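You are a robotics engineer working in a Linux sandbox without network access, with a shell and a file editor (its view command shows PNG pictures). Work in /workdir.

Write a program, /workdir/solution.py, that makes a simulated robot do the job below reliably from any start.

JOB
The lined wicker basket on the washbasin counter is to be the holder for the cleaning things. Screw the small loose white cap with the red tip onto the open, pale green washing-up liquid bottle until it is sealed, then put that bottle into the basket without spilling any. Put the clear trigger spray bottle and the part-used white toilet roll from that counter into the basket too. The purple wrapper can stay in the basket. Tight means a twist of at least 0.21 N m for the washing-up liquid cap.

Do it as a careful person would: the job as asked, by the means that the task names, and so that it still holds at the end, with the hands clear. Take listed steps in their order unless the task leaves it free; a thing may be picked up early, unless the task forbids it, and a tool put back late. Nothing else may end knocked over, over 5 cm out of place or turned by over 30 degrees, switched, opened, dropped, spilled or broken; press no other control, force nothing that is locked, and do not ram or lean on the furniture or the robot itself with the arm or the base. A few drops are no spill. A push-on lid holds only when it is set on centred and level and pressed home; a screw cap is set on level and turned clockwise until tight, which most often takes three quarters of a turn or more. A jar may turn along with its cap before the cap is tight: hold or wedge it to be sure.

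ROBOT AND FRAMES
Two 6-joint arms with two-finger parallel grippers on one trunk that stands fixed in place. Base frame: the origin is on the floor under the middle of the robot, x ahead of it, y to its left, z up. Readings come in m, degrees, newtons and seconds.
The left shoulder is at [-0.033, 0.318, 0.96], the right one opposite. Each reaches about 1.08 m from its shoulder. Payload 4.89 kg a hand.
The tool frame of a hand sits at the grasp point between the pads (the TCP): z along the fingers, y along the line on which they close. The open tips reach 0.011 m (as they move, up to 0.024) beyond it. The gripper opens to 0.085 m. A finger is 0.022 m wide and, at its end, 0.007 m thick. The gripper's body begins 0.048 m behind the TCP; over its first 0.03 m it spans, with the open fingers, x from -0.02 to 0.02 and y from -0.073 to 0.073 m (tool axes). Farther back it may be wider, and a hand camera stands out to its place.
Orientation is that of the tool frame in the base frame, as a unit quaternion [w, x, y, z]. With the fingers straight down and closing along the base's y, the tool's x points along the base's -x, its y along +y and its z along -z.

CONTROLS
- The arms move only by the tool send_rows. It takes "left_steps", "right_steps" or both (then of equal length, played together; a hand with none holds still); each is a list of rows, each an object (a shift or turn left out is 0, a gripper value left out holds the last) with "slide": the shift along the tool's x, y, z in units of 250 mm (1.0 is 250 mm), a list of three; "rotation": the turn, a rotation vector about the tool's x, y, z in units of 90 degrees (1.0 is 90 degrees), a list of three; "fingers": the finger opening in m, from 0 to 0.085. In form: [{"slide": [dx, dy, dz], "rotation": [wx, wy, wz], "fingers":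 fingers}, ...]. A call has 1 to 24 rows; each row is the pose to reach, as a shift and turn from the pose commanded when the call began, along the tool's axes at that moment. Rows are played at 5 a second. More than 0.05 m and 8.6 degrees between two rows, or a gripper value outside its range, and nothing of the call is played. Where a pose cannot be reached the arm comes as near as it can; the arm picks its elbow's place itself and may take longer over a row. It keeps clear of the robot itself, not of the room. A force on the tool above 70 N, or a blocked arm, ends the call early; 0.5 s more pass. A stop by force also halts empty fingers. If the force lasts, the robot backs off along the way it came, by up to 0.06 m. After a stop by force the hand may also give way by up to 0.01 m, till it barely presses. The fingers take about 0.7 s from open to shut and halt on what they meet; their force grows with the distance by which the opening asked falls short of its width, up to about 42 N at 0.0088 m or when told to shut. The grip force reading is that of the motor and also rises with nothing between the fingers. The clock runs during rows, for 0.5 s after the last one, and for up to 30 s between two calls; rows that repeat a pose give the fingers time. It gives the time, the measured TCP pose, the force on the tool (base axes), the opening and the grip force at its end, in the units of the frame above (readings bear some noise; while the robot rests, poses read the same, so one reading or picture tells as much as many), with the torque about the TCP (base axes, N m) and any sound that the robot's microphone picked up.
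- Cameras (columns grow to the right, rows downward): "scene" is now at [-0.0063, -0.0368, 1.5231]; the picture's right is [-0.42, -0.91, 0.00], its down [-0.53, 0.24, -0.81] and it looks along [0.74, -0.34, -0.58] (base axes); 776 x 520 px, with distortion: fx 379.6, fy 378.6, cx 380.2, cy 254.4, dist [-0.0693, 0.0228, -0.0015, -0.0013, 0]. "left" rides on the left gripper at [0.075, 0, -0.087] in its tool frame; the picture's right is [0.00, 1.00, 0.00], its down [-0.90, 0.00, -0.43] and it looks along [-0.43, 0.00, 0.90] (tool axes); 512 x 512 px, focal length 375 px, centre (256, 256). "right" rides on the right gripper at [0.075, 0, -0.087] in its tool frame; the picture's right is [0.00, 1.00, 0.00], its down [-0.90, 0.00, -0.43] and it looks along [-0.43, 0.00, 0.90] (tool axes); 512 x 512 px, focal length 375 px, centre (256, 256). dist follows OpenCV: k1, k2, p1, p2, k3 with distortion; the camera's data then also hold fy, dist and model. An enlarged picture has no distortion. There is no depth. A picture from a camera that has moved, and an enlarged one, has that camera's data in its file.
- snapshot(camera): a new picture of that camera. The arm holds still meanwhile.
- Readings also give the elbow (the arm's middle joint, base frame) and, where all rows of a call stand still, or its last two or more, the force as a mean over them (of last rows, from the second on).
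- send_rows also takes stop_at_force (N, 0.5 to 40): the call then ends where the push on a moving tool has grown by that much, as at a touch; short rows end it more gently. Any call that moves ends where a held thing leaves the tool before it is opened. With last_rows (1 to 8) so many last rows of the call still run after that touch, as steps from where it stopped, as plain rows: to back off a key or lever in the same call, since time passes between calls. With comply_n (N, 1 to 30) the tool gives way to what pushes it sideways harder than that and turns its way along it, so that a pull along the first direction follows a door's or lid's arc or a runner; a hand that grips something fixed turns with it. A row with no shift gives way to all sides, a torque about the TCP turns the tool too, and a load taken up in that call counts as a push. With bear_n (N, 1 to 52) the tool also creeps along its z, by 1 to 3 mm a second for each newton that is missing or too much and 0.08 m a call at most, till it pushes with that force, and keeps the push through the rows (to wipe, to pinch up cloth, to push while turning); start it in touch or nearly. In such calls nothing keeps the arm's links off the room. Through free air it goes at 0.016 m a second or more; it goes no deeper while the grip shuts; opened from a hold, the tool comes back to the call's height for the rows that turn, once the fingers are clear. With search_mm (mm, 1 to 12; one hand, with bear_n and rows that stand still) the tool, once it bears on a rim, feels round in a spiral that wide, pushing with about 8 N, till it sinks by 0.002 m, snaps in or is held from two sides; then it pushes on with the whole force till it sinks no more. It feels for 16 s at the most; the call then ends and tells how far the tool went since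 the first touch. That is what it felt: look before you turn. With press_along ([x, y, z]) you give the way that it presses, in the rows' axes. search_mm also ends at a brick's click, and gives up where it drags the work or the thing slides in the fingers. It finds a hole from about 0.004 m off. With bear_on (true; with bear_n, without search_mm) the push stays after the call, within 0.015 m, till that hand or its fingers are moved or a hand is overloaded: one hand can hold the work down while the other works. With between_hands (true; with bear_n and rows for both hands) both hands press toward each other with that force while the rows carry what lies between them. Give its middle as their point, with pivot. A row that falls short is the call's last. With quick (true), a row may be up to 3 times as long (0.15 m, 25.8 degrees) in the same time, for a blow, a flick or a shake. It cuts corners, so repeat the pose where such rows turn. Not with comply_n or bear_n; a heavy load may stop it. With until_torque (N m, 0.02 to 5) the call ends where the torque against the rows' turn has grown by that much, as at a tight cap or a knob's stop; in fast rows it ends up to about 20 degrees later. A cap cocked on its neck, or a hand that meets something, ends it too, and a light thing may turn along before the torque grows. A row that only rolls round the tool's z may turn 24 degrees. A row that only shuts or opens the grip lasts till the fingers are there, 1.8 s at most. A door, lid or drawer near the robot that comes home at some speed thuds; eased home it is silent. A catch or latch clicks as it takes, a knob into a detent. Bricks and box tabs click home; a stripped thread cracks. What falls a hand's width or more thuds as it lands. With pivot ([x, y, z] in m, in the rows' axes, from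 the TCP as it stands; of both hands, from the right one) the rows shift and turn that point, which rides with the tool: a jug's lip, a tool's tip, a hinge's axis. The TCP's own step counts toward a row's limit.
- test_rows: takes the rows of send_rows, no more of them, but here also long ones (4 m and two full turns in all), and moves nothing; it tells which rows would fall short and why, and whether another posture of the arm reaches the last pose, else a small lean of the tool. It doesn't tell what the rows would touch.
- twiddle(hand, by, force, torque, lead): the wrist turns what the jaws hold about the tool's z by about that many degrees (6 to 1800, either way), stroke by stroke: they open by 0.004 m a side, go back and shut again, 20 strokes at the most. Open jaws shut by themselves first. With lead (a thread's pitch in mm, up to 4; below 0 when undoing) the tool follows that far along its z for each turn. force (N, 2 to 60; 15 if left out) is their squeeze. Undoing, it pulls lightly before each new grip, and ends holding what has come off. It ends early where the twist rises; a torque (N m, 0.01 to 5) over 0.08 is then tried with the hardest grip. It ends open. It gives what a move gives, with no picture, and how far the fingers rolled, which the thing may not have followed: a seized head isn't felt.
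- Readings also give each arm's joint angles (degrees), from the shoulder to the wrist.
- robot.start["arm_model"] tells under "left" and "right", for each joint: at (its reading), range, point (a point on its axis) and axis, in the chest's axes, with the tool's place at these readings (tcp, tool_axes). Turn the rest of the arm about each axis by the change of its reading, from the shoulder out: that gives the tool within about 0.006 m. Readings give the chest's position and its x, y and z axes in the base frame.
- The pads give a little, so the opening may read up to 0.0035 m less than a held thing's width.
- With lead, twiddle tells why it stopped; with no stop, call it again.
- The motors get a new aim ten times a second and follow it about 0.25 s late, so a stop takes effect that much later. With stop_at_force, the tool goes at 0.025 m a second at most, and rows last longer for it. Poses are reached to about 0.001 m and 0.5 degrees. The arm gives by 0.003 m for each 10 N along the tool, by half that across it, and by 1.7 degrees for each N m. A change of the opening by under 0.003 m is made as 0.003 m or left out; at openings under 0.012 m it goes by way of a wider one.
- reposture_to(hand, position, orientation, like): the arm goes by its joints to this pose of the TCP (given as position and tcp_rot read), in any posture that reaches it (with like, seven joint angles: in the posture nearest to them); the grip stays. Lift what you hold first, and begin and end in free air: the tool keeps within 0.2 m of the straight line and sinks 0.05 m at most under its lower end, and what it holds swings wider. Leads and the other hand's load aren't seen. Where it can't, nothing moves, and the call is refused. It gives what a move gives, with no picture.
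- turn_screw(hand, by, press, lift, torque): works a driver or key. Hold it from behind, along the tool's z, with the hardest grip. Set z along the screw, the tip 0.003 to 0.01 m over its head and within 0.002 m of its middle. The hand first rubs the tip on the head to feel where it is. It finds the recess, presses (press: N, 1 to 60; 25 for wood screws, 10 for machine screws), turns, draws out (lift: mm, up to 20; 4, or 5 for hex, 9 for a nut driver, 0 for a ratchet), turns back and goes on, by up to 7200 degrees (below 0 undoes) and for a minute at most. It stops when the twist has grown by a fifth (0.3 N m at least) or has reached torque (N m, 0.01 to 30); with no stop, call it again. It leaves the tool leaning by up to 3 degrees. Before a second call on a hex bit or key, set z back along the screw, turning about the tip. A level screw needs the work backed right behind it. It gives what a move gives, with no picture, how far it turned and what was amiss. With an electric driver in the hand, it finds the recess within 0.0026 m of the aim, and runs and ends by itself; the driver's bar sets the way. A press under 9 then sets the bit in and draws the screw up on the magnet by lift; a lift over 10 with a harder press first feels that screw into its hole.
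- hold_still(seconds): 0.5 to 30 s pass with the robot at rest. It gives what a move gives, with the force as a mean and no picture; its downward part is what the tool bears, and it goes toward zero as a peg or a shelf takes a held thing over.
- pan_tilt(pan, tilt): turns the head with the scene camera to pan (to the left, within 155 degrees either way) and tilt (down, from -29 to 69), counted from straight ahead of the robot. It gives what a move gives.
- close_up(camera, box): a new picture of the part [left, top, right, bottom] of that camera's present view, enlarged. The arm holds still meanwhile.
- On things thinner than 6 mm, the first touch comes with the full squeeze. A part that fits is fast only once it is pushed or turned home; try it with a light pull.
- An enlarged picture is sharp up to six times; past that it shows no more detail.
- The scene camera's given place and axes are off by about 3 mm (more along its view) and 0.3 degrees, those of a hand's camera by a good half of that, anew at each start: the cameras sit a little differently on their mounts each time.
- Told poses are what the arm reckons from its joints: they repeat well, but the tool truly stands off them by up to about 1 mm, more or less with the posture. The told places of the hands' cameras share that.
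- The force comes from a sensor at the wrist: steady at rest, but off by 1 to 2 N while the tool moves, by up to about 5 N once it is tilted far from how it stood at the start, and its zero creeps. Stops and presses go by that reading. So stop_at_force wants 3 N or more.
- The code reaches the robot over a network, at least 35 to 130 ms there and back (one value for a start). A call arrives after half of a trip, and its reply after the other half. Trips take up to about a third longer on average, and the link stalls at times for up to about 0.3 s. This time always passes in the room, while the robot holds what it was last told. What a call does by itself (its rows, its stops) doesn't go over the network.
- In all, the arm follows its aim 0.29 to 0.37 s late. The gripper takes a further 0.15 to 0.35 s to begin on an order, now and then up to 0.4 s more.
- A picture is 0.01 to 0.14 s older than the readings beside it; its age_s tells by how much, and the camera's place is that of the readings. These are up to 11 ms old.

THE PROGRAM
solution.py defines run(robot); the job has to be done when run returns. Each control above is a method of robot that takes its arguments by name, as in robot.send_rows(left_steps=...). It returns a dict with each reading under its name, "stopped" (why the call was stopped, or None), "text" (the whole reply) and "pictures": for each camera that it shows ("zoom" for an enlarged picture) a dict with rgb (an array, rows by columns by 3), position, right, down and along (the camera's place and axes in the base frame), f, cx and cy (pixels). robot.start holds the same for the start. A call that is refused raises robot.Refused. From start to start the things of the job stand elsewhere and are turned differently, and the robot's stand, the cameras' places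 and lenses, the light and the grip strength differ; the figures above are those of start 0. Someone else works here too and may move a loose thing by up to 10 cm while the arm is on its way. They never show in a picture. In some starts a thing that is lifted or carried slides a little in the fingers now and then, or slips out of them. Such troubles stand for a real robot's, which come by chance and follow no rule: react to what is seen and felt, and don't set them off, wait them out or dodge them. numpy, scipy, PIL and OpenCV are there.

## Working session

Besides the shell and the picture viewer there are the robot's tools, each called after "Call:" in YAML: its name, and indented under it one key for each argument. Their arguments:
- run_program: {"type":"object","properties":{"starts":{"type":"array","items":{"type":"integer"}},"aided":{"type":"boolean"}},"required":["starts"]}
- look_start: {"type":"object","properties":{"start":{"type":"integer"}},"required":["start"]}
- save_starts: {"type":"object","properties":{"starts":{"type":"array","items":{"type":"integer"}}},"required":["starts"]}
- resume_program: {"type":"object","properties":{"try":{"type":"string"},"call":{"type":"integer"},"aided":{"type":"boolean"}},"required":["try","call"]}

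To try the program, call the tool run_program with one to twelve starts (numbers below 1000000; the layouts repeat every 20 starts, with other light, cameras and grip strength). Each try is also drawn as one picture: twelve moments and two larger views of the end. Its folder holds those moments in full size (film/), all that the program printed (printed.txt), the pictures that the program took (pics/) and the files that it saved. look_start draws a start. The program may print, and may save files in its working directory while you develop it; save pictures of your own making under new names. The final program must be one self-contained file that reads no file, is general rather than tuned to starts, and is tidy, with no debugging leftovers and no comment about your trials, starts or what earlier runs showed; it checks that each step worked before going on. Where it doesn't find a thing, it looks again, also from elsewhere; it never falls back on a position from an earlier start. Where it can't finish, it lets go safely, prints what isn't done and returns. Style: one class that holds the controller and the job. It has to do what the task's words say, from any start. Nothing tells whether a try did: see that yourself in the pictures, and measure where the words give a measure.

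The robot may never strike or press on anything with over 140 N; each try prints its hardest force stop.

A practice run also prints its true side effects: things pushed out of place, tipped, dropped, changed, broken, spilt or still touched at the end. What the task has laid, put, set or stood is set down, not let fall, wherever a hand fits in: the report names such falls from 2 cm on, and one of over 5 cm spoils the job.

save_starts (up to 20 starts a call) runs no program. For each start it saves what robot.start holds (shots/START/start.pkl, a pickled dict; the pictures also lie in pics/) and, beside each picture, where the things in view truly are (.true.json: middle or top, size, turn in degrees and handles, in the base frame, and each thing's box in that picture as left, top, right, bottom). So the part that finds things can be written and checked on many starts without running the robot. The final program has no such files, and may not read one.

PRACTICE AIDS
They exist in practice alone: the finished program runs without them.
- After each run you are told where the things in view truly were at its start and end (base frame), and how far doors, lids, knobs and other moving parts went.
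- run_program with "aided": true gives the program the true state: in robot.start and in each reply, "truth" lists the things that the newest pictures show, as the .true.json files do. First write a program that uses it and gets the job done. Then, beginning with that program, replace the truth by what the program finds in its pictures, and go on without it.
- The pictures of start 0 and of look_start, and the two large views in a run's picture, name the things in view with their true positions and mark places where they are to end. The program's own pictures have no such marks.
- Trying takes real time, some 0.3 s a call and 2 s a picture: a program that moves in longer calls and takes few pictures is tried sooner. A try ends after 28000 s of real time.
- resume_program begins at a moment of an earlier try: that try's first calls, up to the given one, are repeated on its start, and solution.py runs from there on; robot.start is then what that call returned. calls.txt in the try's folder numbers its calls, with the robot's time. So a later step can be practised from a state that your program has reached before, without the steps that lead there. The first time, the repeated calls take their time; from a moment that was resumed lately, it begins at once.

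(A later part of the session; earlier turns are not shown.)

Call:
run_program:
  starts: [4400,4421,4442,4463,4484,4505,4526,4547,4568,4589,4610,4631]

```text
start 4400: the program ran to its end; ended at 381 s after 179 calls; force stops 0; side effects: none; picture: runs/037_start4400/film.png
truly, at the start (base frame, m): washing-up liquid bottle middle [0.816, -0.377, 0.944], turned -130.0 degrees; lined wicker basket middle [0.707, -0.226, 0.948], turned 180.0 degrees; glass cleaner spray middle [0.768, -0.481, 0.978], turned 5.0 degrees; part-used toilet roll middle [0.667, -0.372, 0.896], turned -179.0 degrees; heater cord middle [0.304, -0.848, 1.34]; dark teal towel middle [0.494, 0.342, 1.288], its own corners [[0.611, 0.316, 0.894], [0.386, 0.372, 0.886], [0.362, 0.341, 1.283], [0.593, 0.292, 1.274]], 7% lying open; red spray trigger middle [0.729, -0.484, 1.068], turned to -0.0 degrees (shut 0.0, open 22.0); blue tap lever middle [0.849, -0.704, 1.248], turned to 0.0 degrees (shut 0.0, open 90.0)
truly, at the end (base frame, m): washing-up liquid bottle middle [0.756, -0.188, 0.956], turned -168.0 degrees; lined wicker basket middle [0.707, -0.226, 0.948], turned 180.0 degrees; glass cleaner spray middle [0.741, -0.263, 0.991], turned 10.0 degrees; part-used toilet roll middle [0.648, -0.204, 0.909], turned 142.0 degrees; red spray trigger middle [0.703, -0.27, 1.081], turned to -0.0 degrees (shut 0.0, open 22.0); hot tap knob middle [0.826, -0.733, 1.096], turned to 0.0 degrees (shut 0.0, open 90.0); washing-up liquid cap middle [0.757, -0.186, 1.059], turned -58.0 degrees; dark teal towel middle [0.494, 0.342, 1.288], its own corners [[0.611, 0.316, 0.894], [0.386, 0.372, 0.886], [0.362, 0.341, 1.283], [0.593, 0.292, 1.274]], 7% lying open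; hand soap pump middle [0.803, -0.828, 1.039], slid to -0.0 (shut 0.0, open 0.012); purple toilet roll pack middle [0.708, -0.237, 0.866]
truly, parts that move: red spray trigger turns from 0 (shut) to 22 (open) degrees: -0 at the start, -0 to -0 on the way, -0 at the end; blue tap lever turns from 0 (shut) to 90 (open) degrees: 0 at the start, 0 to 0 on the way, 0 at the end; hot tap knob turns from 0 (shut) to 90 (open) degrees: 0 at the start, 0 to 0 on the way, 0 at the end; hand soap pump slides from 0 (shut) to 12 (open) mm: -0 at the start, -0 to -0 on the way, -0 at the end
  taps 0 4 [0.89 1.  ] spread [0.01 0.38]
Done.

start 4421: the program ran to its end; ended at 512 s after 263 calls; force stops 0; side effects: none; picture: runs/037_start4421/film.png
truly, at the start (base frame, m): washing-up liquid bottle middle [0.87, -0.422, 0.944], turned -88.0 degrees; lined wicker basket middle [0.707, -0.226, 0.948], turned 180.0 degrees; glass cleaner spray middle [0.775, -0.445, 0.978], turned -105.0 degrees; part-used toilet roll middle [0.665, -0.4, 0.896], turned 137.0 degrees; dark teal towel middle [0.494, 0.342, 1.288], its own corners [[0.611, 0.316, 0.894], [0.387, 0.371, 0.885], [0.362, 0.341, 1.284], [0.593, 0.292, 1.274]], 7% lying open
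truly, at the end (base frame, m): washing-up liquid bottle middle [0.756, -0.191, 0.956], turned 1.0 degrees; lined wicker basket middle [0.707, -0.226, 0.948], turned 180.0 degrees; glass cleaner spray middle [0.758, -0.264, 0.99], turned -180.0 degrees; part-used toilet roll middle [0.658, -0.198, 0.908], turned -157.0 degrees; red spray trigger middle [0.798, -0.264, 1.079], turned to -0.0 degrees (shut 0.0, open 22.0); hot tap knob middle [0.826, -0.733, 1.096], turned to 0.0 degrees (shut 0.0, open 90.0); washing-up liquid cap middle [0.757, -0.191, 1.059], turned -42.0 degrees; dark teal towel middle [0.494, 0.342, 1.288], its own corners [[0.611, 0.316, 0.894], [0.387, 0.371, 0.885], [0.362, 0.341, 1.284], [0.593, 0.292, 1.274]], 7% lying open; purple toilet roll pack middle [0.711, -0.234, 0.869]
truly, parts that move: red spray trigger turns from 0 (shut) to 22 (open) degrees: -0 at the start, -0 to -0 on the way, -0 at the end; hot tap knob turns from 0 (shut) to 90 (open) degrees: 0 at the start, 0 to 0 on the way, 0 at the end; hand soap pump slides from 0 (shut) to 12 (open) mm: -0 at the start, -0 to -0 on the way, -0 at the end; blue tap lever turns from 0 (shut) to 90 (open) degrees: 0 at the start, 0 to 0 on the way, 0 at the end
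  taps 2 6 [0.9  1.38] spread [0.01 0.33]
Done.

start 4442: the program ran to its end; ended at 734 s after 390 calls; force stops 0; side effects: none; picture: runs/037_start4442/film.png
truly, at the start (base frame, m): washing-up liquid bottle middle [0.867, -0.455, 0.944], turned 71.0 degrees; lined wicker basket middle [0.737, -0.201, 0.948], turned -169.0 degrees; glass cleaner spray middle [0.758, -0.443, 0.978], turned -166.0 degrees; part-used toilet roll middle [0.63, -0.374, 0.896], turned -81.0 degrees; dark teal towel middle [0.494, 0.342, 1.288], its own corners [[0.61, 0.316, 0.894], [0.386, 0.372, 0.886], [0.362, 0.341, 1.283], [0.593, 0.292, 1.274]], 7% lying open
truly, at the end (base frame, m): washing-up liquid bottle middle [0.773, -0.16, 0.956], turned 180.0 degrees; lined wicker basket middle [0.737, -0.201, 0.948], turned -169.0 degrees; glass cleaner spray middle [0.792, -0.228, 0.99], turned -169.0 degrees; part-used toilet roll middle [0.679, -0.183, 0.908], turned 1.0 degrees; washing-up liquid cap middle [0.774, -0.159, 1.059], turned 113.0 degrees; dark teal towel middle [0.494, 0.342, 1.288], its own corners [[0.61, 0.316, 0.894], [0.386, 0.372, 0.886], [0.362, 0.341, 1.283], [0.593, 0.292, 1.274]], 7% lying open; purple toilet roll pack middle [0.743, -0.209, 0.867]
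truly, parts that move: red spray trigger turns from 0 (shut) to 22 (open) degrees: -0 at the start, -0 to -0 on the way, -0 at the end; blue tap lever turns from 0 (shut) to 90 (open) degrees: 0 at the start, 0 to 0 on the way, 0 at the end; hot tap knob turns from 0 (shut) to 90 (open) degrees: 0 at the start, 0 to 0 on the way, 0 at the end; hand soap pump slides from 0 (shut) to 12 (open) mm: -0 at the start, -0 to -0 on the way, -0 at the end
  taps 27 31 [0.9 1.1] spread [0.05 0.62]
Trouble: the roll is no longer where it was
Done.

start 4463: the program ran to its end; ended at 434 s after 213 calls; force stops 0; side effects: none; picture: runs/037_start4463/film.png
truly, at the start (base frame, m): washing-up liquid bottle middle [0.817, -0.377, 0.944], turned -130.0 degrees; lined wicker basket middle [0.76, -0.189, 0.948], turned -5.0 degrees; glass cleaner spray middle [0.753, -0.473, 0.978], turned -8.0 degrees; part-used toilet roll middle [0.653, -0.366, 0.896], turned 124.0 degrees; dark teal towel middle [0.494, 0.343, 1.288], its own corners [[0.611, 0.316, 0.894], [0.387, 0.372, 0.885], [0.361, 0.341, 1.284], [0.593, 0.292, 1.274]], 7% lying open; red spray trigger middle [0.713, -0.467, 1.068], turned to -0.0 degrees (shut 0.0, open 22.0); heater cord middle [0.304, -0.848, 1.34]
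truly, at the end (base frame, m): washing-up liquid bottle middle [0.806, -0.156, 0.955], turned -16.0 degrees; lined wicker basket middle [0.76, -0.189, 0.948], turned -5.0 degrees; glass cleaner spray middle [0.789, -0.227, 0.99], turned 4.0 degrees; part-used toilet roll middle [0.704, -0.162, 0.909], turned 115.0 degrees; red spray trigger middle [0.749, -0.231, 1.08], turned to -0.0 degrees (shut 0.0, open 22.0); washing-up liquid cap middle [0.806, -0.156, 1.058], turned 86.0 degrees; dark teal towel middle [0.494, 0.343, 1.288], its own corners [[0.611, 0.316, 0.894], [0.387, 0.372, 0.885], [0.361, 0.341, 1.284], [0.593, 0.292, 1.274]], 7% lying open; purple toilet roll pack middle [0.775, -0.177, 0.875]
truly, parts that move: red spray trigger turns from 0 (shut) to 22 (open) degrees: -0 at the start, -0 to -0 on the way, -0 at the end; blue tap lever turns from 0 (shut) to 90 (open) degrees: 0 at the start, 0 to 0 on the way, 0 at the end; hot tap knob turns from 0 (shut) to 90 (open) degrees: 0 at the start, 0 to 0 on the way, 0 at the end; hand soap pump slides from 0 (shut) to 12 (open) mm: -0 at the start, -0 to -0 on the way, -0 at the end
  taps 2 6 [0.92 1.19] spread [0.03 0.43]
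Trouble: the hand was held up on its way (stopped in row 5 (right hand): the held thing left the tool; the commanded pose is now the measured one)
Done.

start 4484: the program ran to its end; ended at 370 s after 182 calls; force stops 0; side effects: none; picture: runs/037_start4484/film.png
truly, at the start (base frame, m): washing-up liquid bottle middle [0.792, -0.35, 0.944], turned 15.0 degrees; lined wicker basket middle [0.664, -0.183, 0.948], turned -180.0 degrees; glass cleaner spray middle [0.758, -0.443, 0.978], turned -166.0 degrees; part-used toilet roll middle [0.648, -0.411, 0.896], turned 180.0 degrees; dark teal towel middle [0.494, 0.342, 1.288], its own corners [[0.612, 0.316, 0.894], [0.388, 0.371, 0.885], [0.362, 0.341, 1.284], [0.593, 0.292, 1.274]], 7% lying open
truly, at the end (base frame, m): washing-up liquid bottle middle [0.712, -0.142, 0.956], turned 11.0 degrees; lined wicker basket middle [0.664, -0.183, 0.948], turned -180.0 degrees; glass cleaner spray middle [0.71, -0.22, 0.99], turned -179.0 degrees; part-used toilet roll middle [0.622, -0.151, 0.909], turned -106.0 degrees; washing-up liquid cap middle [0.713, -0.139, 1.059], turned -7.0 degrees; dark teal towel middle [0.494, 0.342, 1.288], its own corners [[0.612, 0.316, 0.894], [0.388, 0.371, 0.885], [0.362, 0.341, 1.284], [0.593, 0.292, 1.274]], 7% lying open; purple toilet roll pack middle [0.669, -0.192, 0.867]
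truly, parts that move: red spray trigger turns from 0 (shut) to 22 (open) degrees: -0 at the start, -0 to -0 on the way, -0 at the end; blue tap lever turns from 0 (shut) to 90 (open) degrees: 0 at the start, 0 to 0 on the way, 0 at the end; hot tap knob turns from 0 (shut) to 90 (open) degrees: 0 at the start, 0 to 0 on the way, 0 at the end; hand soap pump slides from 0 (shut) to 12 (open) mm: -0 at the start, -0 to -0 on the way, -0 at the end
  taps 0 4 [0.89 1.1 ] spread [0.03 0.38]
Done.

start 4505: the program ran to its end; ended at 365 s after 180 calls; force stops 0; side effects: none; picture: runs/037_start4505/film.png
truly, at the start (base frame, m): washing-up liquid bottle middle [0.816, -0.377, 0.944], turned -130.0 degrees; lined wicker basket middle [0.707, -0.226, 0.948], turned 180.0 degrees; glass cleaner spray middle [0.758, -0.443, 0.978], turned -166.0 degrees; part-used toilet roll middle [0.626, -0.375, 0.896], turned 96.0 degrees; heater cord middle [0.304, -0.848, 1.34]; dark teal towel middle [0.494, 0.342, 1.288], its own corners [[0.611, 0.316, 0.894], [0.387, 0.371, 0.885], [0.362, 0.341, 1.284], [0.593, 0.292, 1.274]], 7% lying open
truly, at the end (base frame, m): washing-up liquid bottle middle [0.755, -0.187, 0.956], turned -1.0 degrees; lined wicker basket middle [0.707, -0.226, 0.948], turned 180.0 degrees; glass cleaner spray middle [0.753, -0.262, 0.99], turned -180.0 degrees; part-used toilet roll middle [0.65, -0.207, 0.909], turned 59.0 degrees; red spray trigger middle [0.793, -0.261, 1.079], turned to -0.0 degrees (shut 0.0, open 22.0); hot tap knob middle [0.826, -0.733, 1.096], turned to 0.0 degrees (shut 0.0, open 90.0); washing-up liquid cap middle [0.756, -0.185, 1.059], turned -163.0 degrees; dark teal towel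 middle [0.494, 0.342, 1.288], its own corners [[0.611, 0.316, 0.894], [0.387, 0.371, 0.885], [0.362, 0.341, 1.284], [0.593, 0.292, 1.274]], 7% lying open; hand soap pump middle [0.803, -0.828, 1.039], slid to -0.0 (shut 0.0, open 0.012); purple toilet roll pack middle [0.709, -0.239, 0.867]; hand soap bottle middle [0.808, -0.836, 0.963], turned -149.0 degrees
truly, parts that move: red spray trigger turns from 0 (shut) to 22 (open) degrees: -0 at the start, -0 to -0 on the way, -0 at the end; blue tap lever turns from 0 (shut) to 90 (open) degrees: 0 at the start, 0 to 0 on the way, 0 at the end; hot tap knob turns from 0 (shut) to 90 (open) degrees: 0 at the start, 0 to 0 on the way, 0 at the end; hand soap pump slides from 0 (shut) to 12 (open) mm: -0 at the start, -0 to -0 on the way, -0 at the end
  taps 1 5 [0.9  0.95] spread [0.03 0.19]
Done.

start 4526: the program ran to its end; ended at 469 s after 229 calls; force stops 0; side effects: none; picture: runs/037_start4526/film.png
truly, at the start (base frame, m): washing-up liquid bottle middle [0.862, -0.453, 0.944], turned 92.0 degrees; lined wicker basket middle [0.722, -0.206, 0.948], turned -13.0 degrees; glass cleaner spray middle [0.758, -0.443, 0.978], turned -166.0 degrees; part-used toilet roll middle [0.624, -0.398, 0.896], turned 116.0 degrees; dark teal towel middle [0.494, 0.343, 1.288], its own corners [[0.611, 0.316, 0.894], [0.387, 0.372, 0.885], [0.362, 0.341, 1.284], [0.593, 0.292, 1.274]], 7% lying open
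truly, at the end (base frame, m): washing-up liquid bottle middle [0.775, -0.179, 0.955], turned 150.0 degrees; lined wicker basket middle [0.721, -0.205, 0.948], turned -13.0 degrees; glass cleaner spray middle [0.757, -0.25, 0.99], turned 167.0 degrees; part-used toilet roll middle [0.674, -0.163, 0.908], turned 174.0 degrees; red spray trigger middle [0.795, -0.261, 1.08], turned to -0.0 degrees (shut 0.0, open 22.0); hot tap knob middle [0.826, -0.733, 1.096], turned to 0.0 degrees (shut 0.0, open 90.0); dark teal towel middle [0.494, 0.343, 1.288], its own corners [[0.611, 0.316, 0.894], [0.387, 0.372, 0.885], [0.362, 0.341, 1.284], [0.593, 0.292, 1.274]], 7% lying open; washing-up liquid cap middle [0.775, -0.179, 1.058], turned -24.0 degrees; hand soap pump middle [0.804, -0.828, 1.039], slid to -0.0 (shut 0.0, open 0.012); hand soap bottle middle [0.808, -0.835, 0.963], turned -149.0 degrees
truly, parts that move: red spray trigger turns from 0 (shut) to 22 (open) degrees: -0 at the start, -0 to -0 on the way, -0 at the end; blue tap lever turns from 0 (shut) to 90 (open) degrees: 0 at the start, 0 to 0 on the way, 0 at the end; hot tap knob turns from 0 (shut) to 90 (open) degrees: 0 at the start, 0 to 0 on the way, 0 at the end; hand soap pump slides from 0 (shut) to 12 (open) mm: -0 at the start, -0 to -0 on the way, -0 at the end
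  taps 0 4 [0.9  0.71] spread [0.03 0.38]
Done.

start 4547: the program ran to its end; ended at 374 s after 180 calls; force stops 0; side effects: none; picture: runs/037_start4547/film.png
truly, at the start (base frame, m): washing-up liquid bottle middle [0.766, -0.378, 0.944], turned 176.0 degrees; lined wicker basket middle [0.738, -0.228, 0.948], turned 4.0 degrees; glass cleaner spray middle [0.789, -0.474, 0.978], turned -15.0 degrees; part-used toilet roll middle [0.614, -0.392, 0.896], turned -27.0 degrees; dark teal towel middle [0.494, 0.342, 1.288], its own corners [[0.611, 0.316, 0.894], [0.387, 0.371, 0.885], [0.362, 0.341, 1.284], [0.593, 0.292, 1.274]], 7% lying open
truly, at the end (base frame, m): washing-up liquid bottle middle [0.783, -0.187, 0.955], turned -176.0 degrees; lined wicker basket middle [0.738, -0.228, 0.948], turned 4.0 degrees; glass cleaner spray middle [0.773, -0.263, 0.99], turned 12.0 degrees; part-used toilet roll middle [0.688, -0.201, 0.908], turned 47.0 degrees; red spray trigger middle [0.735, -0.273, 1.08], turned to -0.0 degrees (shut 0.0, open 22.0); hot tap knob middle [0.826, -0.733, 1.096], turned to 0.0 degrees (shut 0.0, open 90.0); washing-up liquid cap middle [0.783, -0.187, 1.058], turned -73.0 degrees; dark teal towel middle [0.494, 0.342, 1.288], its own corners [[0.611, 0.316, 0.894], [0.387, 0.371, 0.885], [0.362, 0.341, 1.284], [0.593, 0.292, 1.274]], 7% lying open; hand soap pump middle [0.803, -0.828, 1.039], slid to -0.0 (shut 0.0, open 0.012); purple toilet roll pack middle [0.753, -0.214, 0.876]; hand soap bottle middle [0.808, -0.836, 0.963], turned -149.0 degrees
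truly, parts that move: red spray trigger turns from 0 (shut) to 22 (open) degrees: -0 at the start, -0 to -0 on the way, -0 at the end; blue tap lever turns from 0 (shut) to 90 (open) degrees: 0 at the start, 0 to 0 on the way, 0 at the end; hot tap knob turns from 0 (shut) to 90 (open) degrees: 0 at the start, 0 to 0 on the way, 0 at the end; hand soap pump slides from 0 (shut) to 12 (open) mm: -0 at the start, -0 to -0 on the way, -0 at the end
  taps 1 5 [0.9  1.05] spread [0.02 0.1 ]
Done.

start 4568: the program ran to its end; ended at 462 s after 258 calls; force stops 0; side effects: none; picture: runs/037_start4568/film.png
truly, at the start (base frame, m): washing-up liquid bottle middle [0.816, -0.377, 0.944], turned -130.0 degrees; lined wicker basket middle [0.774, -0.185, 0.948], turned 3.0 degrees; glass cleaner spray middle [0.758, -0.443, 0.978], turned -166.0 degrees; part-used toilet roll middle [0.612, -0.383, 0.896], turned 115.0 degrees; heater cord middle [0.304, -0.848, 1.34]; dark teal towel middle [0.494, 0.342, 1.288], its own corners [[0.612, 0.316, 0.894], [0.387, 0.372, 0.885], [0.362, 0.341, 1.284], [0.593, 0.292, 1.274]], 7% lying open; red spray trigger middle [0.796, -0.434, 1.068], turned to -0.0 degrees (shut 0.0, open 22.0)
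truly, at the end (base frame, m): washing-up liquid bottle middle [0.815, -0.147, 0.955], turned -7.0 degrees; lined wicker basket middle [0.774, -0.185, 0.948], turned 3.0 degrees; glass cleaner spray middle [0.822, -0.219, 0.99], turned -177.0 degrees; part-used toilet roll middle [0.714, -0.16, 0.908], turned 125.0 degrees; washing-up liquid cap middle [0.815, -0.147, 1.058], turned -167.0 degrees; dark teal towel middle [0.494, 0.342, 1.288], its own corners [[0.612, 0.316, 0.894], [0.387, 0.372, 0.885], [0.362, 0.341, 1.284], [0.593, 0.292, 1.274]], 7% lying open; purple toilet roll pack middle [0.79, -0.171, 0.885]; ribbed orange beaker middle [0.786, -0.226, 1.632], turned -107.0 degrees
truly, parts that move: red spray trigger turns from 0 (shut) to 22 (open) degrees: -0 at the start, -0 to -0 on the way, -0 at the end; blue tap lever turns from 0 (shut) to 90 (open) degrees: 0 at the start, 0 to 0 on the way, 0 at the end; hot tap knob turns from 0 (shut) to 90 (open) degrees: 0 at the start, 0 to 0 on the way, 0 at the end; hand soap pump slides from 0 (shut) to 12 (open) mm: -0 at the start, -0 to -0 on the way, -0 at the end
  taps 18 22 [0.88 1.14] spread [0.06 0.67]
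Done.

start 4589: the program ran to its end; ended at 543 s after 260 calls; force stops 0; side effects: none; picture: runs/037_start4589/film.png
truly, at the start (base frame, m): washing-up liquid bottle middle [0.866, -0.428, 0.944], turned -163.0 degrees; lined wicker basket middle [0.707, -0.226, 0.948], turned 180.0 degrees; glass cleaner spray middle [0.758, -0.443, 0.978], turned -166.0 degrees; part-used toilet roll middle [0.613, -0.401, 0.896], turned 27.0 degrees; dark teal towel middle [0.494, 0.342, 1.288], its own corners [[0.612, 0.316, 0.894], [0.388, 0.371, 0.885], [0.362, 0.34, 1.284], [0.593, 0.292, 1.274]], 7% lying open; heater cord middle [0.304, -0.848, 1.34]
truly, at the end (base frame, m): washing-up liquid bottle middle [0.755, -0.19, 0.956], turned -169.0 degrees; lined wicker basket middle [0.707, -0.226, 0.948], turned 180.0 degrees; glass cleaner spray middle [0.756, -0.26, 0.99], turned -180.0 degrees; part-used toilet roll middle [0.649, -0.2, 0.909], turned 25.0 degrees; hot tap knob middle [0.826, -0.733, 1.096], turned to 0.0 degrees (shut 0.0, open 90.0); red spray trigger middle [0.797, -0.259, 1.079], turned to -0.0 degrees (shut 0.0, open 22.0); washing-up liquid cap middle [0.756, -0.188, 1.059], turned 21.0 degrees; dark teal towel middle [0.494, 0.342, 1.288], its own corners [[0.612, 0.316, 0.894], [0.388, 0.371, 0.885], [0.362, 0.34, 1.284], [0.593, 0.292, 1.274]], 7% lying open; hand soap pump middle [0.803, -0.828, 1.039], slid to -0.0 (shut 0.0, open 0.012); purple toilet roll pack middle [0.706, -0.237, 0.867]; hand soap bottle middle [0.808, -0.836, 0.963], turned -149.0 degrees
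truly, parts that move: red spray trigger turns from 0 (shut) to 22 (open) degrees: -0 at the start, -0 to -0 on the way, -0 at the end; blue tap lever turns from 0 (shut) to 90 (open) degrees: 0 at the start, 0 to 0 on the way, 0 at the end; hot tap knob turns from 0 (shut) to 90 (open) degrees: 0 at the start, 0 to 0 on the way, 0 at the end; hand soap pump slides from 0 (shut) to 12 (open) mm: -0 at the start, -0 to -0 on the way, -0 at the end
Trouble: the hand was held up on its way (stopped in row 3 (right hand): the held thing left the tool; the commanded pose is now the measured one)
  taps 1 5 [0.9 0.9] spread [0.02 0.1 ]
Done.

start 4610: the program ran to its end; ended at 456 s after 235 calls; force stops 0; side effects: none; picture: runs/037_start4610/film.png
truly, at the start (base frame, m): washing-up liquid bottle middle [0.817, -0.377, 0.944], turned -130.0 degrees; lined wicker basket middle [0.707, -0.226, 0.948], turned -180.0 degrees; glass cleaner spray middle [0.758, -0.443, 0.978], turned -166.0 degrees; part-used toilet roll middle [0.616, -0.381, 0.896], turned -32.0 degrees; dark teal towel middle [0.494, 0.343, 1.288], its own corners [[0.611, 0.316, 0.894], [0.387, 0.372, 0.885], [0.362, 0.341, 1.284], [0.593, 0.292, 1.274]], 7% lying open
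truly, at the end (base frame, m): washing-up liquid bottle middle [0.757, -0.183, 0.956], turned -13.0 degrees; lined wicker basket middle [0.706, -0.225, 0.948], turned 180.0 degrees; glass cleaner spray middle [0.757, -0.256, 0.99], turned 180.0 degrees; part-used toilet roll middle [0.654, -0.191, 0.91], turned -34.0 degrees; hot tap knob middle [0.826, -0.733, 1.096], turned to 0.0 degrees (shut 0.0, open 90.0); red spray trigger middle [0.797, -0.256, 1.079], turned to -0.0 degrees (shut 0.0, open 22.0); washing-up liquid cap middle [0.758, -0.181, 1.059], turned -172.0 degrees; dark teal towel middle [0.494, 0.343, 1.288], its own corners [[0.611, 0.316, 0.894], [0.387, 0.372, 0.885], [0.362, 0.341, 1.284], [0.593, 0.292, 1.274]], 7% lying open; hand soap pump middle [0.804, -0.828, 1.039], slid to -0.0 (shut 0.0, open 0.012); purple toilet roll pack middle [0.711, -0.236, 0.867]; hand soap bottle middle [0.808, -0.835, 0.963], turned -149.0 degrees
truly, parts that move: red spray trigger turns from 0 (shut) to 22 (open) degrees: -0 at the start, -0 to -0 on the way, -0 at the end; blue tap lever turns from 0 (shut) to 90 (open) degrees: 0 at the start, 0 to 0 on the way, 0 at the end; hot tap knob turns from 0 (shut) to 90 (open) degrees: 0 at the start, 0 to 0 on the way, 0 at the end; hand soap pump slides from 0 (shut) to 12 (open) mm: -0 at the start, -0 to -0 on the way, -0 at the end
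  taps 10 14 [0.9  0.86] spread [0.05 0.43]
Trouble: the roll is no longer where it was
Done.

start 4631: the program ran to its end; ended at 667 s after 275 calls; force stops 0; side effects: spray was dropped, not set down; glass cleaner spray was let fall 19 cm into its place; picture: runs/037_start4631/film.png
truly, at the start (base frame, m): washing-up liquid bottle middle [0.839, -0.349, 0.944], turned -89.0 degrees; lined wicker basket middle [0.729, -0.202, 0.948], turned -179.0 degrees; glass cleaner spray middle [0.818, -0.473, 0.978], turned -163.0 degrees; part-used toilet roll middle [0.697, -0.465, 0.896], turned 68.0 degrees; dark teal towel middle [0.494, 0.342, 1.288], its own corners [[0.611, 0.316, 0.894], [0.387, 0.372, 0.885], [0.362, 0.341, 1.284], [0.593, 0.292, 1.274]], 7% lying open; heater cord middle [0.304, -0.848, 1.34]
truly, at the end (base frame, m): washing-up liquid bottle middle [0.774, -0.16, 0.956], turned -16.0 degrees; lined wicker basket middle [0.729, -0.203, 0.948], turned -179.0 degrees; glass cleaner spray middle [0.71, -0.204, 0.99], turned 130.0 degrees; part-used toilet roll middle [0.697, -0.465, 0.896], turned 68.0 degrees; hot tap knob middle [0.826, -0.733, 1.096], turned to 0.0 degrees (shut 0.0, open 90.0); red spray trigger middle [0.734, -0.235, 1.08], turned to -0.0 degrees (shut 0.0, open 22.0); dark teal towel middle [0.494, 0.342, 1.288], its own corners [[0.611, 0.316, 0.894], [0.387, 0.372, 0.885], [0.362, 0.341, 1.284], [0.593, 0.292, 1.274]], 7% lying open; washing-up liquid cap middle [0.775, -0.157, 1.059], turned 66.0 degrees; hand soap pump middle [0.803, -0.828, 1.039], slid to -0.0 (shut 0.0, open 0.012)
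truly, parts that move: red spray trigger turns from 0 (shut) to 22 (open) degrees: -0 at the start, -0 to -0 on the way, -0 at the end; blue tap lever turns from 0 (shut) to 90 (open) degrees: 0 at the start, 0 to 0 on the way, 0 at the end; hot tap knob turns from 0 (shut) to 90 (open) degrees: 0 at the start, 0 to 0 on the way, 0 at the end; hand soap pump slides from 0 (shut) to 12 (open) mm: -0 at the start, -0 to -0 on the way, -0 at the end
  taps 7 11 [0.88 1.1 ] spread [0.04 0.48]
Trouble: the spray was held up on its way into the basket
NOTE heard: thud 370.0 [ 0.661 -0.293  1.344  1.336 29.909]
Trouble: the hand was held up on its way (stopped in row 8 (right hand): the held thing left the tool; the commanded pose is now the measured one)
Trouble: the hand has no room at the roll
Trouble: the hand has no room at the roll
Trouble: the hand has no room at the roll
Trouble: the hand has no room at the roll
Trouble: the hand has no room at the roll
Trouble: the hand has no room at the roll
Trouble: the hand has no room at the roll
Not done: the roll is not in the basket
```

```bash
cd /workdir && grep -n -B32 -A14 "Trouble: the spray" runs/037_start4631/full.txt | cut -c1-230; echo; grep -n -A22 "Trouble: the hand was held" runs/037_start4631/full.txt | cut -c1-200
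```

```text
186-     . send_rows 300.1 [ 0.7706 -0.1674  1.0651 54.3361 20.6193] [0.0, 0.5, -0.1] [-0.05, -0.02, 0.0] 0.038 0.0 
187-     . send_rows 302.6 [ 0.7705 -0.1673  1.1262 54.3361 20.6193] [0.2, 0.5, -0.6] [-0.01, 0.0, -0.02] 0.038 0.0 
188-     . send_rows 304.2 [ 0.7705 -0.1674  1.1262 54.3361 20.6193] [0.3, 1.0, -0.8] [-0.07, -0.01, -0.03] 0.0 21.0 
189-     . send_rows 305.7 [ 0.7705 -0.1673  1.1262 54.3361 20.6193] [0.6, 0.8, -0.9] [-0.03, 0.04, -0.02] 0.038 0.0 
190-     . send_rows 309.1 [ 0.5321 -0.2407  1.3282  0.0452 22.7325] [0.0, 0.5, -0.3] [-0.02, -0.02, -0.04] 0.038 0.1 
191-     . send_rows 311.9 [ 0.6839 -0.4001  1.2825  0.0952  6.4231] [-0.1, 0.4, -0.2] [-0.07, -0.02, 0.0] 0.038 0.0 
192-     . send_rows 314.6 [  0.6054  -0.291    1.1793 -22.1083  38.2064] [0.5, 0.3, -0.7] [-0.03, -0.02, -0.02] 0.038 0.1 
193-     . send_rows 316.8 [ 0.5544 -0.41    1.1365 -0.1903 42.8159] [0.0, 1.0, -0.7] [-0.05, -0.08, -0.09] 0.038 0.0 
194-     . send_rows 319.1 [ 0.5921 -0.5086  1.1568 27.0609 42.5758] [0.4, 1.0, -0.9] [-0.01, -0.04, -0.06] 0.038 0.0 
195-     . send_rows 321.6 [ 0.6796 -0.4995  1.2097 54.8649 30.0929] [0.5, 0.9, -1.0] [-0.03, 0.0, -0.01] 0.038 0.1 
196-   survey22 basket m0.47 [ 0.728 -0.203]
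197-   survey22 roll m0.67 [ 0.696 -0.465]
198-   survey22 bottle m0.47 [ 0.775 -0.155]
199-   survey22 spray m0.28 [ 0.82  -0.473]
200-  grasp spray [ 0.8102 -0.4759  1.1064 18.     30.    ]
201-     . send_rows 331.4 [ 0.6795 -0.4995  1.2096 54.8649 30.0929] [0.3, 0.6, -0.7] [0.0, -0.01, -0.02] 0.05 0.1 
202-     . send_rows 334.0 [ 0.7866 -0.4832  1.1499 18.2211 30.0412] [0.0, 0.7, -0.5] [-0.03, -0.04, -0.04] 0.05 0.1 
203-   confirm:spray spray m0.26 [ 0.818 -0.473]
204-     . send_rows 335.3 [ 0.7886 -0.4828  1.1451 18.2338 30.1798] [0.3, 0.2, -0.6] [0.01, -0.01, 0.01] 0.05 0.1 
205-     . send_rows 337.8 [ 0.8089 -0.4762  1.1066 17.6157 30.0301] [-0.1, 0.9, -0.4] [-0.07, -0.06, -0.04] 0.05 0.1 
206-     . send_rows 339.8 [ 0.809  -0.4762  1.1066 17.7545 30.0425] [-0.3, 0.8, -0.6] [-0.05, -0.09, -0.03] 0.026 27.4 
207-  took spray 339.8 0.026 27.4 [-0.3, 0.8, -0.6]
208-     . send_rows 341.3 [ 0.8095 -0.4763  1.1252 17.7545 30.0425] [0.1, 1.0, -3.5] [-0.06, -0.06, -0.07] 0.026 26.4 
209-     . send_rows 344.6 [ 0.8093 -0.4763  1.3125 17.7545 30.0425] [-0.1, 0.6, -3.6] [-0.03, -0.1, -0.05] 0.026 27.2 
210-  lifted 0.206 0.026 27.2 [-0.1, 0.6, -3.6]
211-  goal 0.0166 [ 0.7653 -0.2358  1.1176  1.2545 30.0425]
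212-     . send_rows 350.0 [ 0.5005 -0.3795  1.3615  1.2257 29.798 ] [0.4, 0.7, -2.8] [-0.03, 0.03, -0.04] 0.026 26.7 
213-     . send_rows 354.3 [ 0.7648 -0.2358  1.3317  1.1359 30.1267] [0.0, 0.3, -3.2] [-0.02, -0.05, -0.01] 0.026 27.2 
214-     . send_rows 359.9 [ 0.7656 -0.2358  1.2134  1.2762 30.1273] [-0.3, 0.9, -3.1] [-0.07, -0.08, -0.04] 0.026 27.1 
215-     . send_rows 363.8 [ 0.7648 -0.2357  1.1448  1.2762 30.1273] [0.4, 0.3, -2.7] [-0.01, -0.03, -0.01] 0.026 26.6 stopped in row 17 (right hand): the force on the tool changed by as mu
216-  down [-0.0005  0.0001  0.0272  0.0217  0.0849] [0.4, 0.3, -2.7] 0.026
217-     . send_rows 367.9 [ 0.7658 -0.2366  1.3321  1.2762 30.1273] [-0.2, 0.5, -3.7] [-0.02, -0.12, -0.05] 0.026 27.1 
218:Trouble: the spray was held up on its way into the basket
219-Trouble at 367.9 [ 0.766 -0.237  1.332  1.276 30.127]
220-NOTE heard: thud 370.0 [ 0.661 -0.293  1.344  1.336 29.909]
221-     . send_rows 370.0 [ 0.661  -0.2932  1.3441  1.3362 29.9086] [-0.3, 0.8, -0.3] [-0.05, -0.04, -0.05] 0.0 22.0 stopped in row 8 (right hand): the held thing left the tool; the comma
222-Trouble: the hand was held up on its way (stopped in row 8 (right hand): the held thing left the tool; the commanded pose is now the measured one)
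223-Trouble at 370.0 [ 0.661 -0.293  1.344  1.336 29.909]
224-     . send_rows 371.8 [ 0.6611 -0.2936  1.3441  1.2257 29.798 ] [0.4, 0.7, -0.6] [-0.04, 0.01, -0.04] 0.038 0.0 
225-     . send_rows 374.3 [ 0.6298 -0.2937  1.3979  1.2257 29.798 ] [0.1, 0.6, -1.2] [-0.03, -0.07, -0.05] 0.038 0.1 
226-     . send_rows 375.8 [ 0.6297 -0.2937  1.3979  1.2774 30.1571] [0.4, 0.8, -1.1] [-0.05, -0.04, -0.06] 0.0 21.3 
227-     . send_rows 377.4 [ 0.6297 -0.2937  1.3979  1.2774 30.1571] [0.4, 0.7, -0.8] [-0.04, -0.03, -0.05] 0.038 0.0 
228-     . send_rows 379.3 [ 0.5325 -0.24    1.3285  0.3371 22.4849] [-0.1, 0.6, -0.5] [-0.04, -0.05, -0.02] 0.038 0.1 
229-     . send_rows 382.2 [ 0.6841 -0.4006  1.2805 -0.3368  6.5373] [-0.6, 0.6, -0.5] [-0.09, -0.09, 0.0] 0.038 0.0 
230-     . send_rows 384.9 [  0.6043  -0.2919   1.1798 -21.9049  38.3108] [0.1, 0.3, -0.8] [-0.02, -0.07, -0.01] 0.038 0.0 
231-     . send_rows 386.9 [ 0.5539 -0.41    1.1367 -0.0236 42.5606] [0.3, 0.9, -0.6] [-0.03, -0.03, -0.06] 0.038 0.1 
232-     . send_rows 389.2 [ 0.5921 -0.5077  1.1572 27.3821 42.4426] [0.4, 1.5, -1.1] [-0.05, -0.07, -0.13] 0.038 0.0 

222:Trouble: the hand was held up on its way (stopped in row 8 (right hand): the held thing left the tool; the commanded pose is now the measured one)
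223-Trouble at 370.0 [ 0.661 -0.293  1.344  1.336 29.909]
224-     . send_rows 371.8 [ 0.6611 -0.2936  1.3441  1.2257 29.798 ] [0.4, 0.7, -0.6] [-0.04, 0.01, -0.04] 0.038 0.0 
225-     . send_rows 374.3 [ 0.6298 -0.2937  1.3979  1.2257 29.798 ] [0.1, 0.6, -1.2] [-0.03, -0.07, -0.05] 0.038 0.1 
226-     . send_rows 375.8 [ 0.6297 -0.2937  1.3979  1.2774 30.1571] [0.4, 0.8, -1.1] [-0.05, -0.04, -0.06] 0.0 21.3 
227-     . send_rows 377.4 [ 0.6297 -0.2937  1.3979  1.2774 30.1571] [0.4, 0.7, -0.8] [-0.04, -0.03, -0.05] 0.038 0.0 
228-     . send_rows 379.3 [ 0.5325 -0.24    1.3285  0.3371 22.4849] [-0.1, 0.6, -0.5] [-0.04, -0.05, -0.02] 0.038 0.1 
229-     . send_rows 382.2 [ 0.6841 -0.4006  1.2805 -0.3368  6.5373] [-0.6, 0.6, -0.5] [-0.09, -0.09, 0.0] 0.038 0.0 
230-     . send_rows 384.9 [  0.6043  -0.2919   1.1798 -21.9049  38.3108] [0.1, 0.3, -0.8] [-0.02, -0.07, -0.01] 0.038 0.0 
231-     . send_rows 386.9 [ 0.5539 -0.41    1.1367 -0.0236 42.5606] [0.3, 0.9, -0.6] [-0.03, -0.03, -0.06] 0.038 0.1 
232-     . send_rows 389.2 [ 0.5921 -0.5077  1.1572 27.3821 42.4426] [0.4, 1.5, -1.1] [-0.05, -0.07, -0.13] 0.038 0.0 
233-     . send_rows 391.7 [ 0.6798 -0.5007  1.2105 54.6947 29.9605] [-0.1, 1.0, -0.4] [-0.07, -0.06, -0.05] 0.038 0.0 
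234-   survey29 basket m0.44 [ 0.728 -0.204]
235-   survey29 roll m0.68 [ 0.697 -0.465]
236-   survey29 bottle m0.35 [ 0.776 -0.155]
237-   survey29 spray m0.42 [ 0.709 -0.205]
238-  grasp roll None
239-Trouble: the hand has no room at the roll
240-Trouble at 391.7 [ 0.68  -0.501  1.21  54.695 29.961]
241-     . send_rows 425.1 [ 0.5334 -0.2399  1.328   0.1125 22.2602] [-0.3, 0.7, -0.3] [-0.05, -0.07, -0.04] 0.038 0.0 
242-     . send_rows 428.0 [ 0.6843 -0.4009  1.2821 -0.3297  6.7659] [-0.1, 0.3, 0.1] [-0.06, 0.0, 0.0] 0.038 0.1 
243-     . send_rows 430.6 [  0.6037  -0.2921   1.1788 -21.9997  38.7453] [0.3, 0.7, -0.8] [-0.06, -0.05, -0.05] 0.038 0.2 
244-     . send_rows 432.7 [ 0.5542 -0.4097  1.1368  0.3798 42.562 ] [0.5, 1.2, -1.2] [-0.05, -0.07, -0.1] 0.038 0.0 
```

```bash
cd /workdir && grep -n -B12 -A8 "Trouble:" runs/037_start4589/full.txt | cut -c1-200; echo; grep -n -B12 -A8 "Trouble:" runs/037_start4463/full.txt | cut -c1-200; echo; grep -h "took bottle" runs/03[5-7]*/full.txt | awk '$4<0.02'
```

```text
37-   survey7 spray m0.28 [ 0.748 -0.435]
38-   survey7 cap m0.33 [ 0.62 -0.48]
39-  arc None
40-     . send_rows 77.9 [ 0.6795 -0.5001  1.2095 55.0915 29.9717] [-0.8, -0.5, 0.2] [0.03, -0.12, -0.07] 0.0382 0.1 
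41-     . send_rows 82.5 [  0.8473  -0.4141   1.1619 -29.8481  19.854 ] [-1.1, -0.9, -0.3] [0.13, -0.17, 0.06] 0.0349 0.1 
42-     . send_rows 84.1 [  0.8464  -0.4147   1.1008 -29.8481  19.854 ] [-1.3, -1.1, -0.2] [0.17, -0.18, 0.07] 0.0349 0.0 
43-   confirm:bottle bottle m0.39 [ 0.867 -0.429]
44-     . send_rows 85.5 [  0.8484  -0.4174   1.0954 -30.3146  20.3505] [-1.2, -1.4, -0.4] [0.2, -0.17, 0.08] 0.0349 0.1 
45-     . send_rows 88.1 [  0.861   -0.4247   1.0538 -30.0001  20.006 ] [-1.3, -1.1, 0.1] [0.17, -0.16, 0.07] 0.0349 0.1 
46-     . send_rows 89.7 [  0.8609  -0.4247   1.054  -30.0001  20.006 ] [-1.9, -0.9, 0.3] [0.19, -0.15, 0.09] 0.0155 26.3 
47-  took bottle 89.7 0.0155 26.3 [-1.9, -0.9, 0.3]
48-     . send_rows 91.3 [  0.8608  -0.4246   1.0661 -30.0001  20.006 ] [-1.4, -0.8, 1.7] [0.17, -0.14, 0.06] 0.0079 0.1 stopped in row 3 (right hand): the held thing left the tool; the comma
49:Trouble: the hand was held up on its way (stopped in row 3 (right hand): the held thing left the tool; the commanded pose is now the measured one)
50-Trouble at 91.3 [  0.861  -0.425   1.066 -30.     20.006]
51-     . send_rows 92.7 [  0.8608  -0.4246   1.0661 -30.0001  20.006 ] [-0.9, -1.0, -0.9] [0.14, -0.14, 0.05] 0.0382 0.1 
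52-     . send_rows 95.3 [  0.8424  -0.4143   1.1243 -30.0001  20.006 ] [-1.3, -1.1, -1.1] [0.14, -0.22, 0.07] 0.0382 0.2 
53-     . send_rows 96.9 [  0.8424  -0.4143   1.1243 -30.0001  20.006 ] [-1.3, -1.1, -0.6] [0.15, -0.19, 0.07] 0.0 28.8 
54-     . send_rows 98.5 [  0.8424  -0.4143   1.1243 -30.0001  20.006 ] [-1.2, -1.0, -0.7] [0.14, -0.19, 0.07] 0.0382 0.1 
55-     . send_rows 100.1 [  0.8193  -0.4003   1.1995 -29.9948  20.1151] [-1.2, -1.3, -1.1] [0.17, -0.2, 0.07] 0.0382 0.2 
56-     . send_rows 103.7 [ 0.5326 -0.2402  1.3283 -0.2471 22.5976] [-1.0, -1.2, -0.5] [0.17, -0.16, 0.04] 0.0382 0.2 
57-     . send_rows 106.7 [ 0.6849 -0.3995  1.2811  0.2226  6.3086] [-0.3, 0.0, -0.2] [0.01, -0.04, 0.0] 0.0382 0.1 

148-   survey15 bottle m0.43 [ 0.807 -0.155]
149-   survey15 spray m0.45 [ 0.752 -0.473]
150-  grasp spray [ 0.7481 -0.4725  1.1052 -9.     40.    ]
151-     . send_rows 258.7 [ 0.6794 -0.5008  1.2098 55.0084 29.9632] [1.0, -1.2, -0.7] [0.21, 0.11, 0.16] 0.05 0.1 
152-     . send_rows 262.3 [ 0.7175 -0.4676  1.1441 -9.1721 40.2269] [3.2, -0.7, -0.6] [0.03, 0.29, 0.1] 0.05 0.0 
153-   confirm:spray spray m0.25 [ 0.755 -0.474]
154-     . send_rows 263.5 [ 0.7213 -0.4683  1.139  -9.2614 40.2732] [3.2, -0.8, -0.1] [0.06, 0.34, 0.1] 0.05 0.1 
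155-     . send_rows 266.1 [ 0.7496 -0.4719  1.1047 -8.8906 39.8836] [2.7, -0.4, 0.2] [0.01, 0.3, 0.07] 0.05 0.1 
156-     . send_rows 268.1 [ 0.7495 -0.4719  1.1046 -8.9296 39.8919] [3.2, -0.7, 0.3] [0.01, 0.35, 0.09] 0.026 36.4 
157-  took spray 268.1 0.026 36.4 [3.2, -0.7, 0.3]
158-     . send_rows 269.6 [ 0.7496 -0.4719  1.125  -8.998  39.8805] [3.7, -0.6, -3.7] [0.03, 0.34, 0.07] 0.026 35.3 
159-     . send_rows 271.2 [ 0.7496 -0.4721  1.1935 -8.998  39.8805] [2.9, -0.9, -0.5] [0.06, 0.25, 0.09] 0.0 27.6 stopped in row 5 (right hand): the held thing left the tool; the comma
160:Trouble: the hand was held up on its way (stopped in row 5 (right hand): the held thing left the tool; the commanded pose is now the measured one)
161-Trouble at 271.2 [ 0.75  -0.472  1.194 -8.998 39.88 ]
162-     . send_rows 272.7 [ 0.7496 -0.472   1.1936 -8.998  39.8805] [3.1, -0.7, -0.7] [0.02, 0.26, 0.08] 0.0379 0.0 
163-     . send_rows 275.2 [ 0.7104 -0.4661  1.2412 -8.998  39.8805] [3.6, -1.0, -0.6] [0.07, 0.33, 0.1] 0.0379 0.0 
164-     . send_rows 276.8 [ 0.7103 -0.4661  1.2413 -8.998  39.8805] [3.5, -0.6, -0.9] [0.03, 0.29, 0.07] 0.0 28.7 
165-     . send_rows 278.3 [ 0.7103 -0.4661  1.2413 -8.998  39.8805] [3.7, -0.8, -0.7] [0.06, 0.34, 0.09] 0.0379 0.1 
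166-     . send_rows 281.4 [ 0.5325 -0.24    1.3275 -0.0449 22.5976] [2.2, -0.7, -0.7] [0.09, 0.26, 0.07] 0.0379 0.1 
167-     . send_rows 284.5 [ 0.6846 -0.4001  1.2812  0.1273  6.4235] [0.7, 0.4, -0.1] [-0.05, 0.1, 0.01] 0.0379 0.1 
168-     . send_rows 287.1 [  0.6047  -0.2918   1.1794 -21.9877  38.4261] [3.3, -0.2, -0.2] [-0.01, 0.33, -0.02] 0.0379 0.0 

  took bottle 99.4 0.0188 25.8 [0.4, -0.9, 1.8]
  took bottle 94.3 0.0191 24.0 [-1.2, 1.1, 0.4]
  took bottle 102.6 0.0179 41.2 [-1.2, -1.7, -0.1]
  took bottle 36.9 0.0196 34.5 [-0.4, 0.1, -0.3]
  took bottle 93.7 0.0191 23.9 [-1.1, 1.2, 0.2]
  took bottle 102.2 0.0184 36.7 [-0.2, 0.8, -0.2]
  took bottle 94.5 0.0192 41.1 [-1.0, 1.0, 0.7]
  took bottle 97.4 0.018 27.4 [1.3, -0.4, -0.8]
  took bottle 94.0 0.0155 24.5 [0.2, 0.3, 0.4]
  took bottle 145.6 0.0132 33.8 [0.9, 0.2, 0.0]
  took bottle 93.2 0.018 36.9 [-1.0, 0.9, 1.5]
  took bottle 150.9 0.0192 20.7 [0.4, 1.0, 0.8]
  took bottle 96.3 0.0181 27.6 [0.0, -0.1, 0.8]
  took bottle 89.7 0.0155 26.3 [-1.9, -0.9, 0.3]
  took bottle 138.5 0.0151 24.8 [-1.1, -1.2, -0.2]
  took bottle 36.5 0.0195 27.0 [-0.3, -0.2, -0.1]
```

View /workdir/runs/037_start4631/film.png

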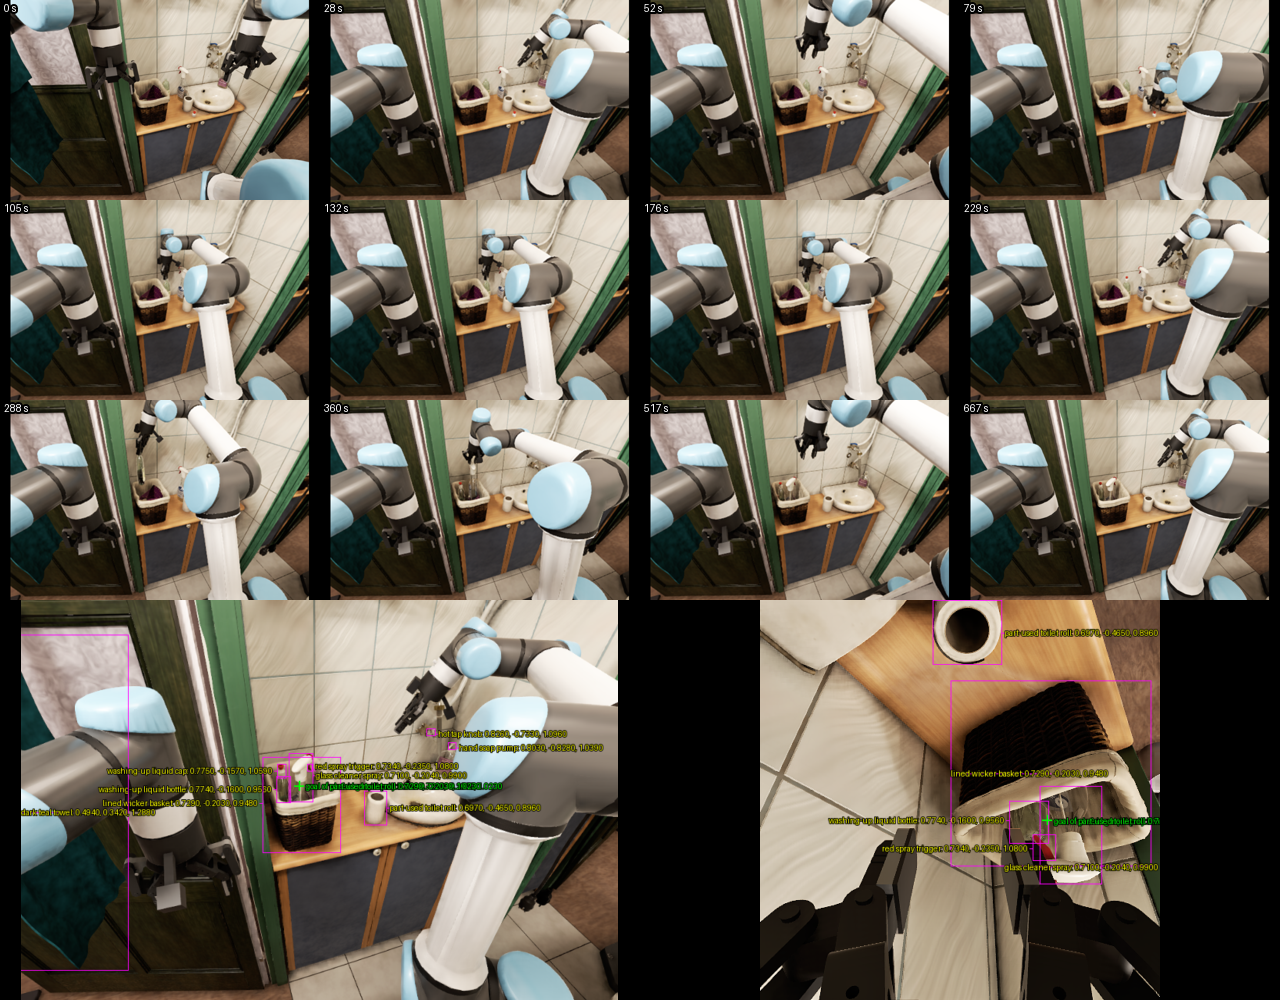

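```bash
cd /workdir && grep -n "" runs/037_start4631/calls.txt | awk -F: '$1>130 && $1<165' | cut -c1-160; cat dev/mk.py; ls runs/037_start4631 runs/037_start4631/film; cat tmp/slides.py | head -40
```

```text
131:131 234.9 s send_rows
132:132 237.7 s send_rows
133:133 239.2 s send_rows
134:134 240.7 s send_rows
135:135 243.9 s send_rows
136:136 247.7 s send_rows
137:137 252.8 s send_rows
138:138 257.6 s send_rows
139:139 258.7 s hold_still
140:140 259.8 s hold_still
141:141 260.9 s hold_still
142:142 262.4 s send_rows
143:143 263.5 s send_rows
144:144 264.6 s send_rows
145:145 265.8 s send_rows
146:146 266.9 s send_rows
147:147 268.0 s send_rows
148:148 269.4 s send_rows
149:149 271.1 s send_rows
150:150 272.4 s send_rows
151:151 274.0 s send_rows
152:152 275.7 s send_rows
153:153 280.8 s send_rows
154:154 283.3 s send_rows
155:155 288.3 s send_rows
156:156 293.8 s send_rows
157:157 298.8 s send_rows
158:158 300.1 s send_rows
159:159 302.6 s send_rows
160:160 304.2 s send_rows
161:161 305.7 s send_rows
162:162 309.1 s send_rows
163:163 309.1 s snapshot
164:164 311.9 s send_rows
import sys
s=open('/workdir/tmp/real.py').read()
open('/workdir/solution.py','w').write(s[:s.rindex('def run(robot)')]+'''
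np.set_printoptions(precision=4,suppress=True,linewidth=200)
def show(j,tag=''):
    r=j.state; print(tag,j.pose(),r['right_ft_force'],r['right_moment'],r['right_grip_width'],(r['stopped'] or '')[:40])
def tr(robot,k='liquid',cam='right'):
    print([(t['name'][-6:],t['centre'],t.get('tilt')) for t in robot.snapshot(camera=cam)['truth'] if k in t['name']])
'''+sys.stdin.read())
runs/037_start4631:
calls.txt
film
film.png
full.txt
log.pkl
pics
printed.txt
solution.py

runs/037_start4631/film:
00_0s.png
01_28s.png
02_52s.png
03_79s.png
04_105s.png
05_132s.png
06_176s.png
07_229s.png
08_288s.png
09_360s.png
10_517s.png
11_667s.png
import sys; sys.path.insert(0,'/workdir/dev')
from logs import *
np.set_printoptions(precision=1,suppress=True,linewidth=200)
for r in runs(sys.argv[1]):
    try: L=entries(r)
    except Exception: continue
    for l in L:
        if l.get('held') and l['held'][0]=='cap' and l['truth']:
            for t in l['truth']:
                if 'liquid cap' in t['name']:
                    p,A=l['tool']
                    print(r,round(l['time']),'tool xyz',1000*(np.array(t['centre'])-p)@A,'tilt',t.get('tilt'),'w',l.get('opening'))
```

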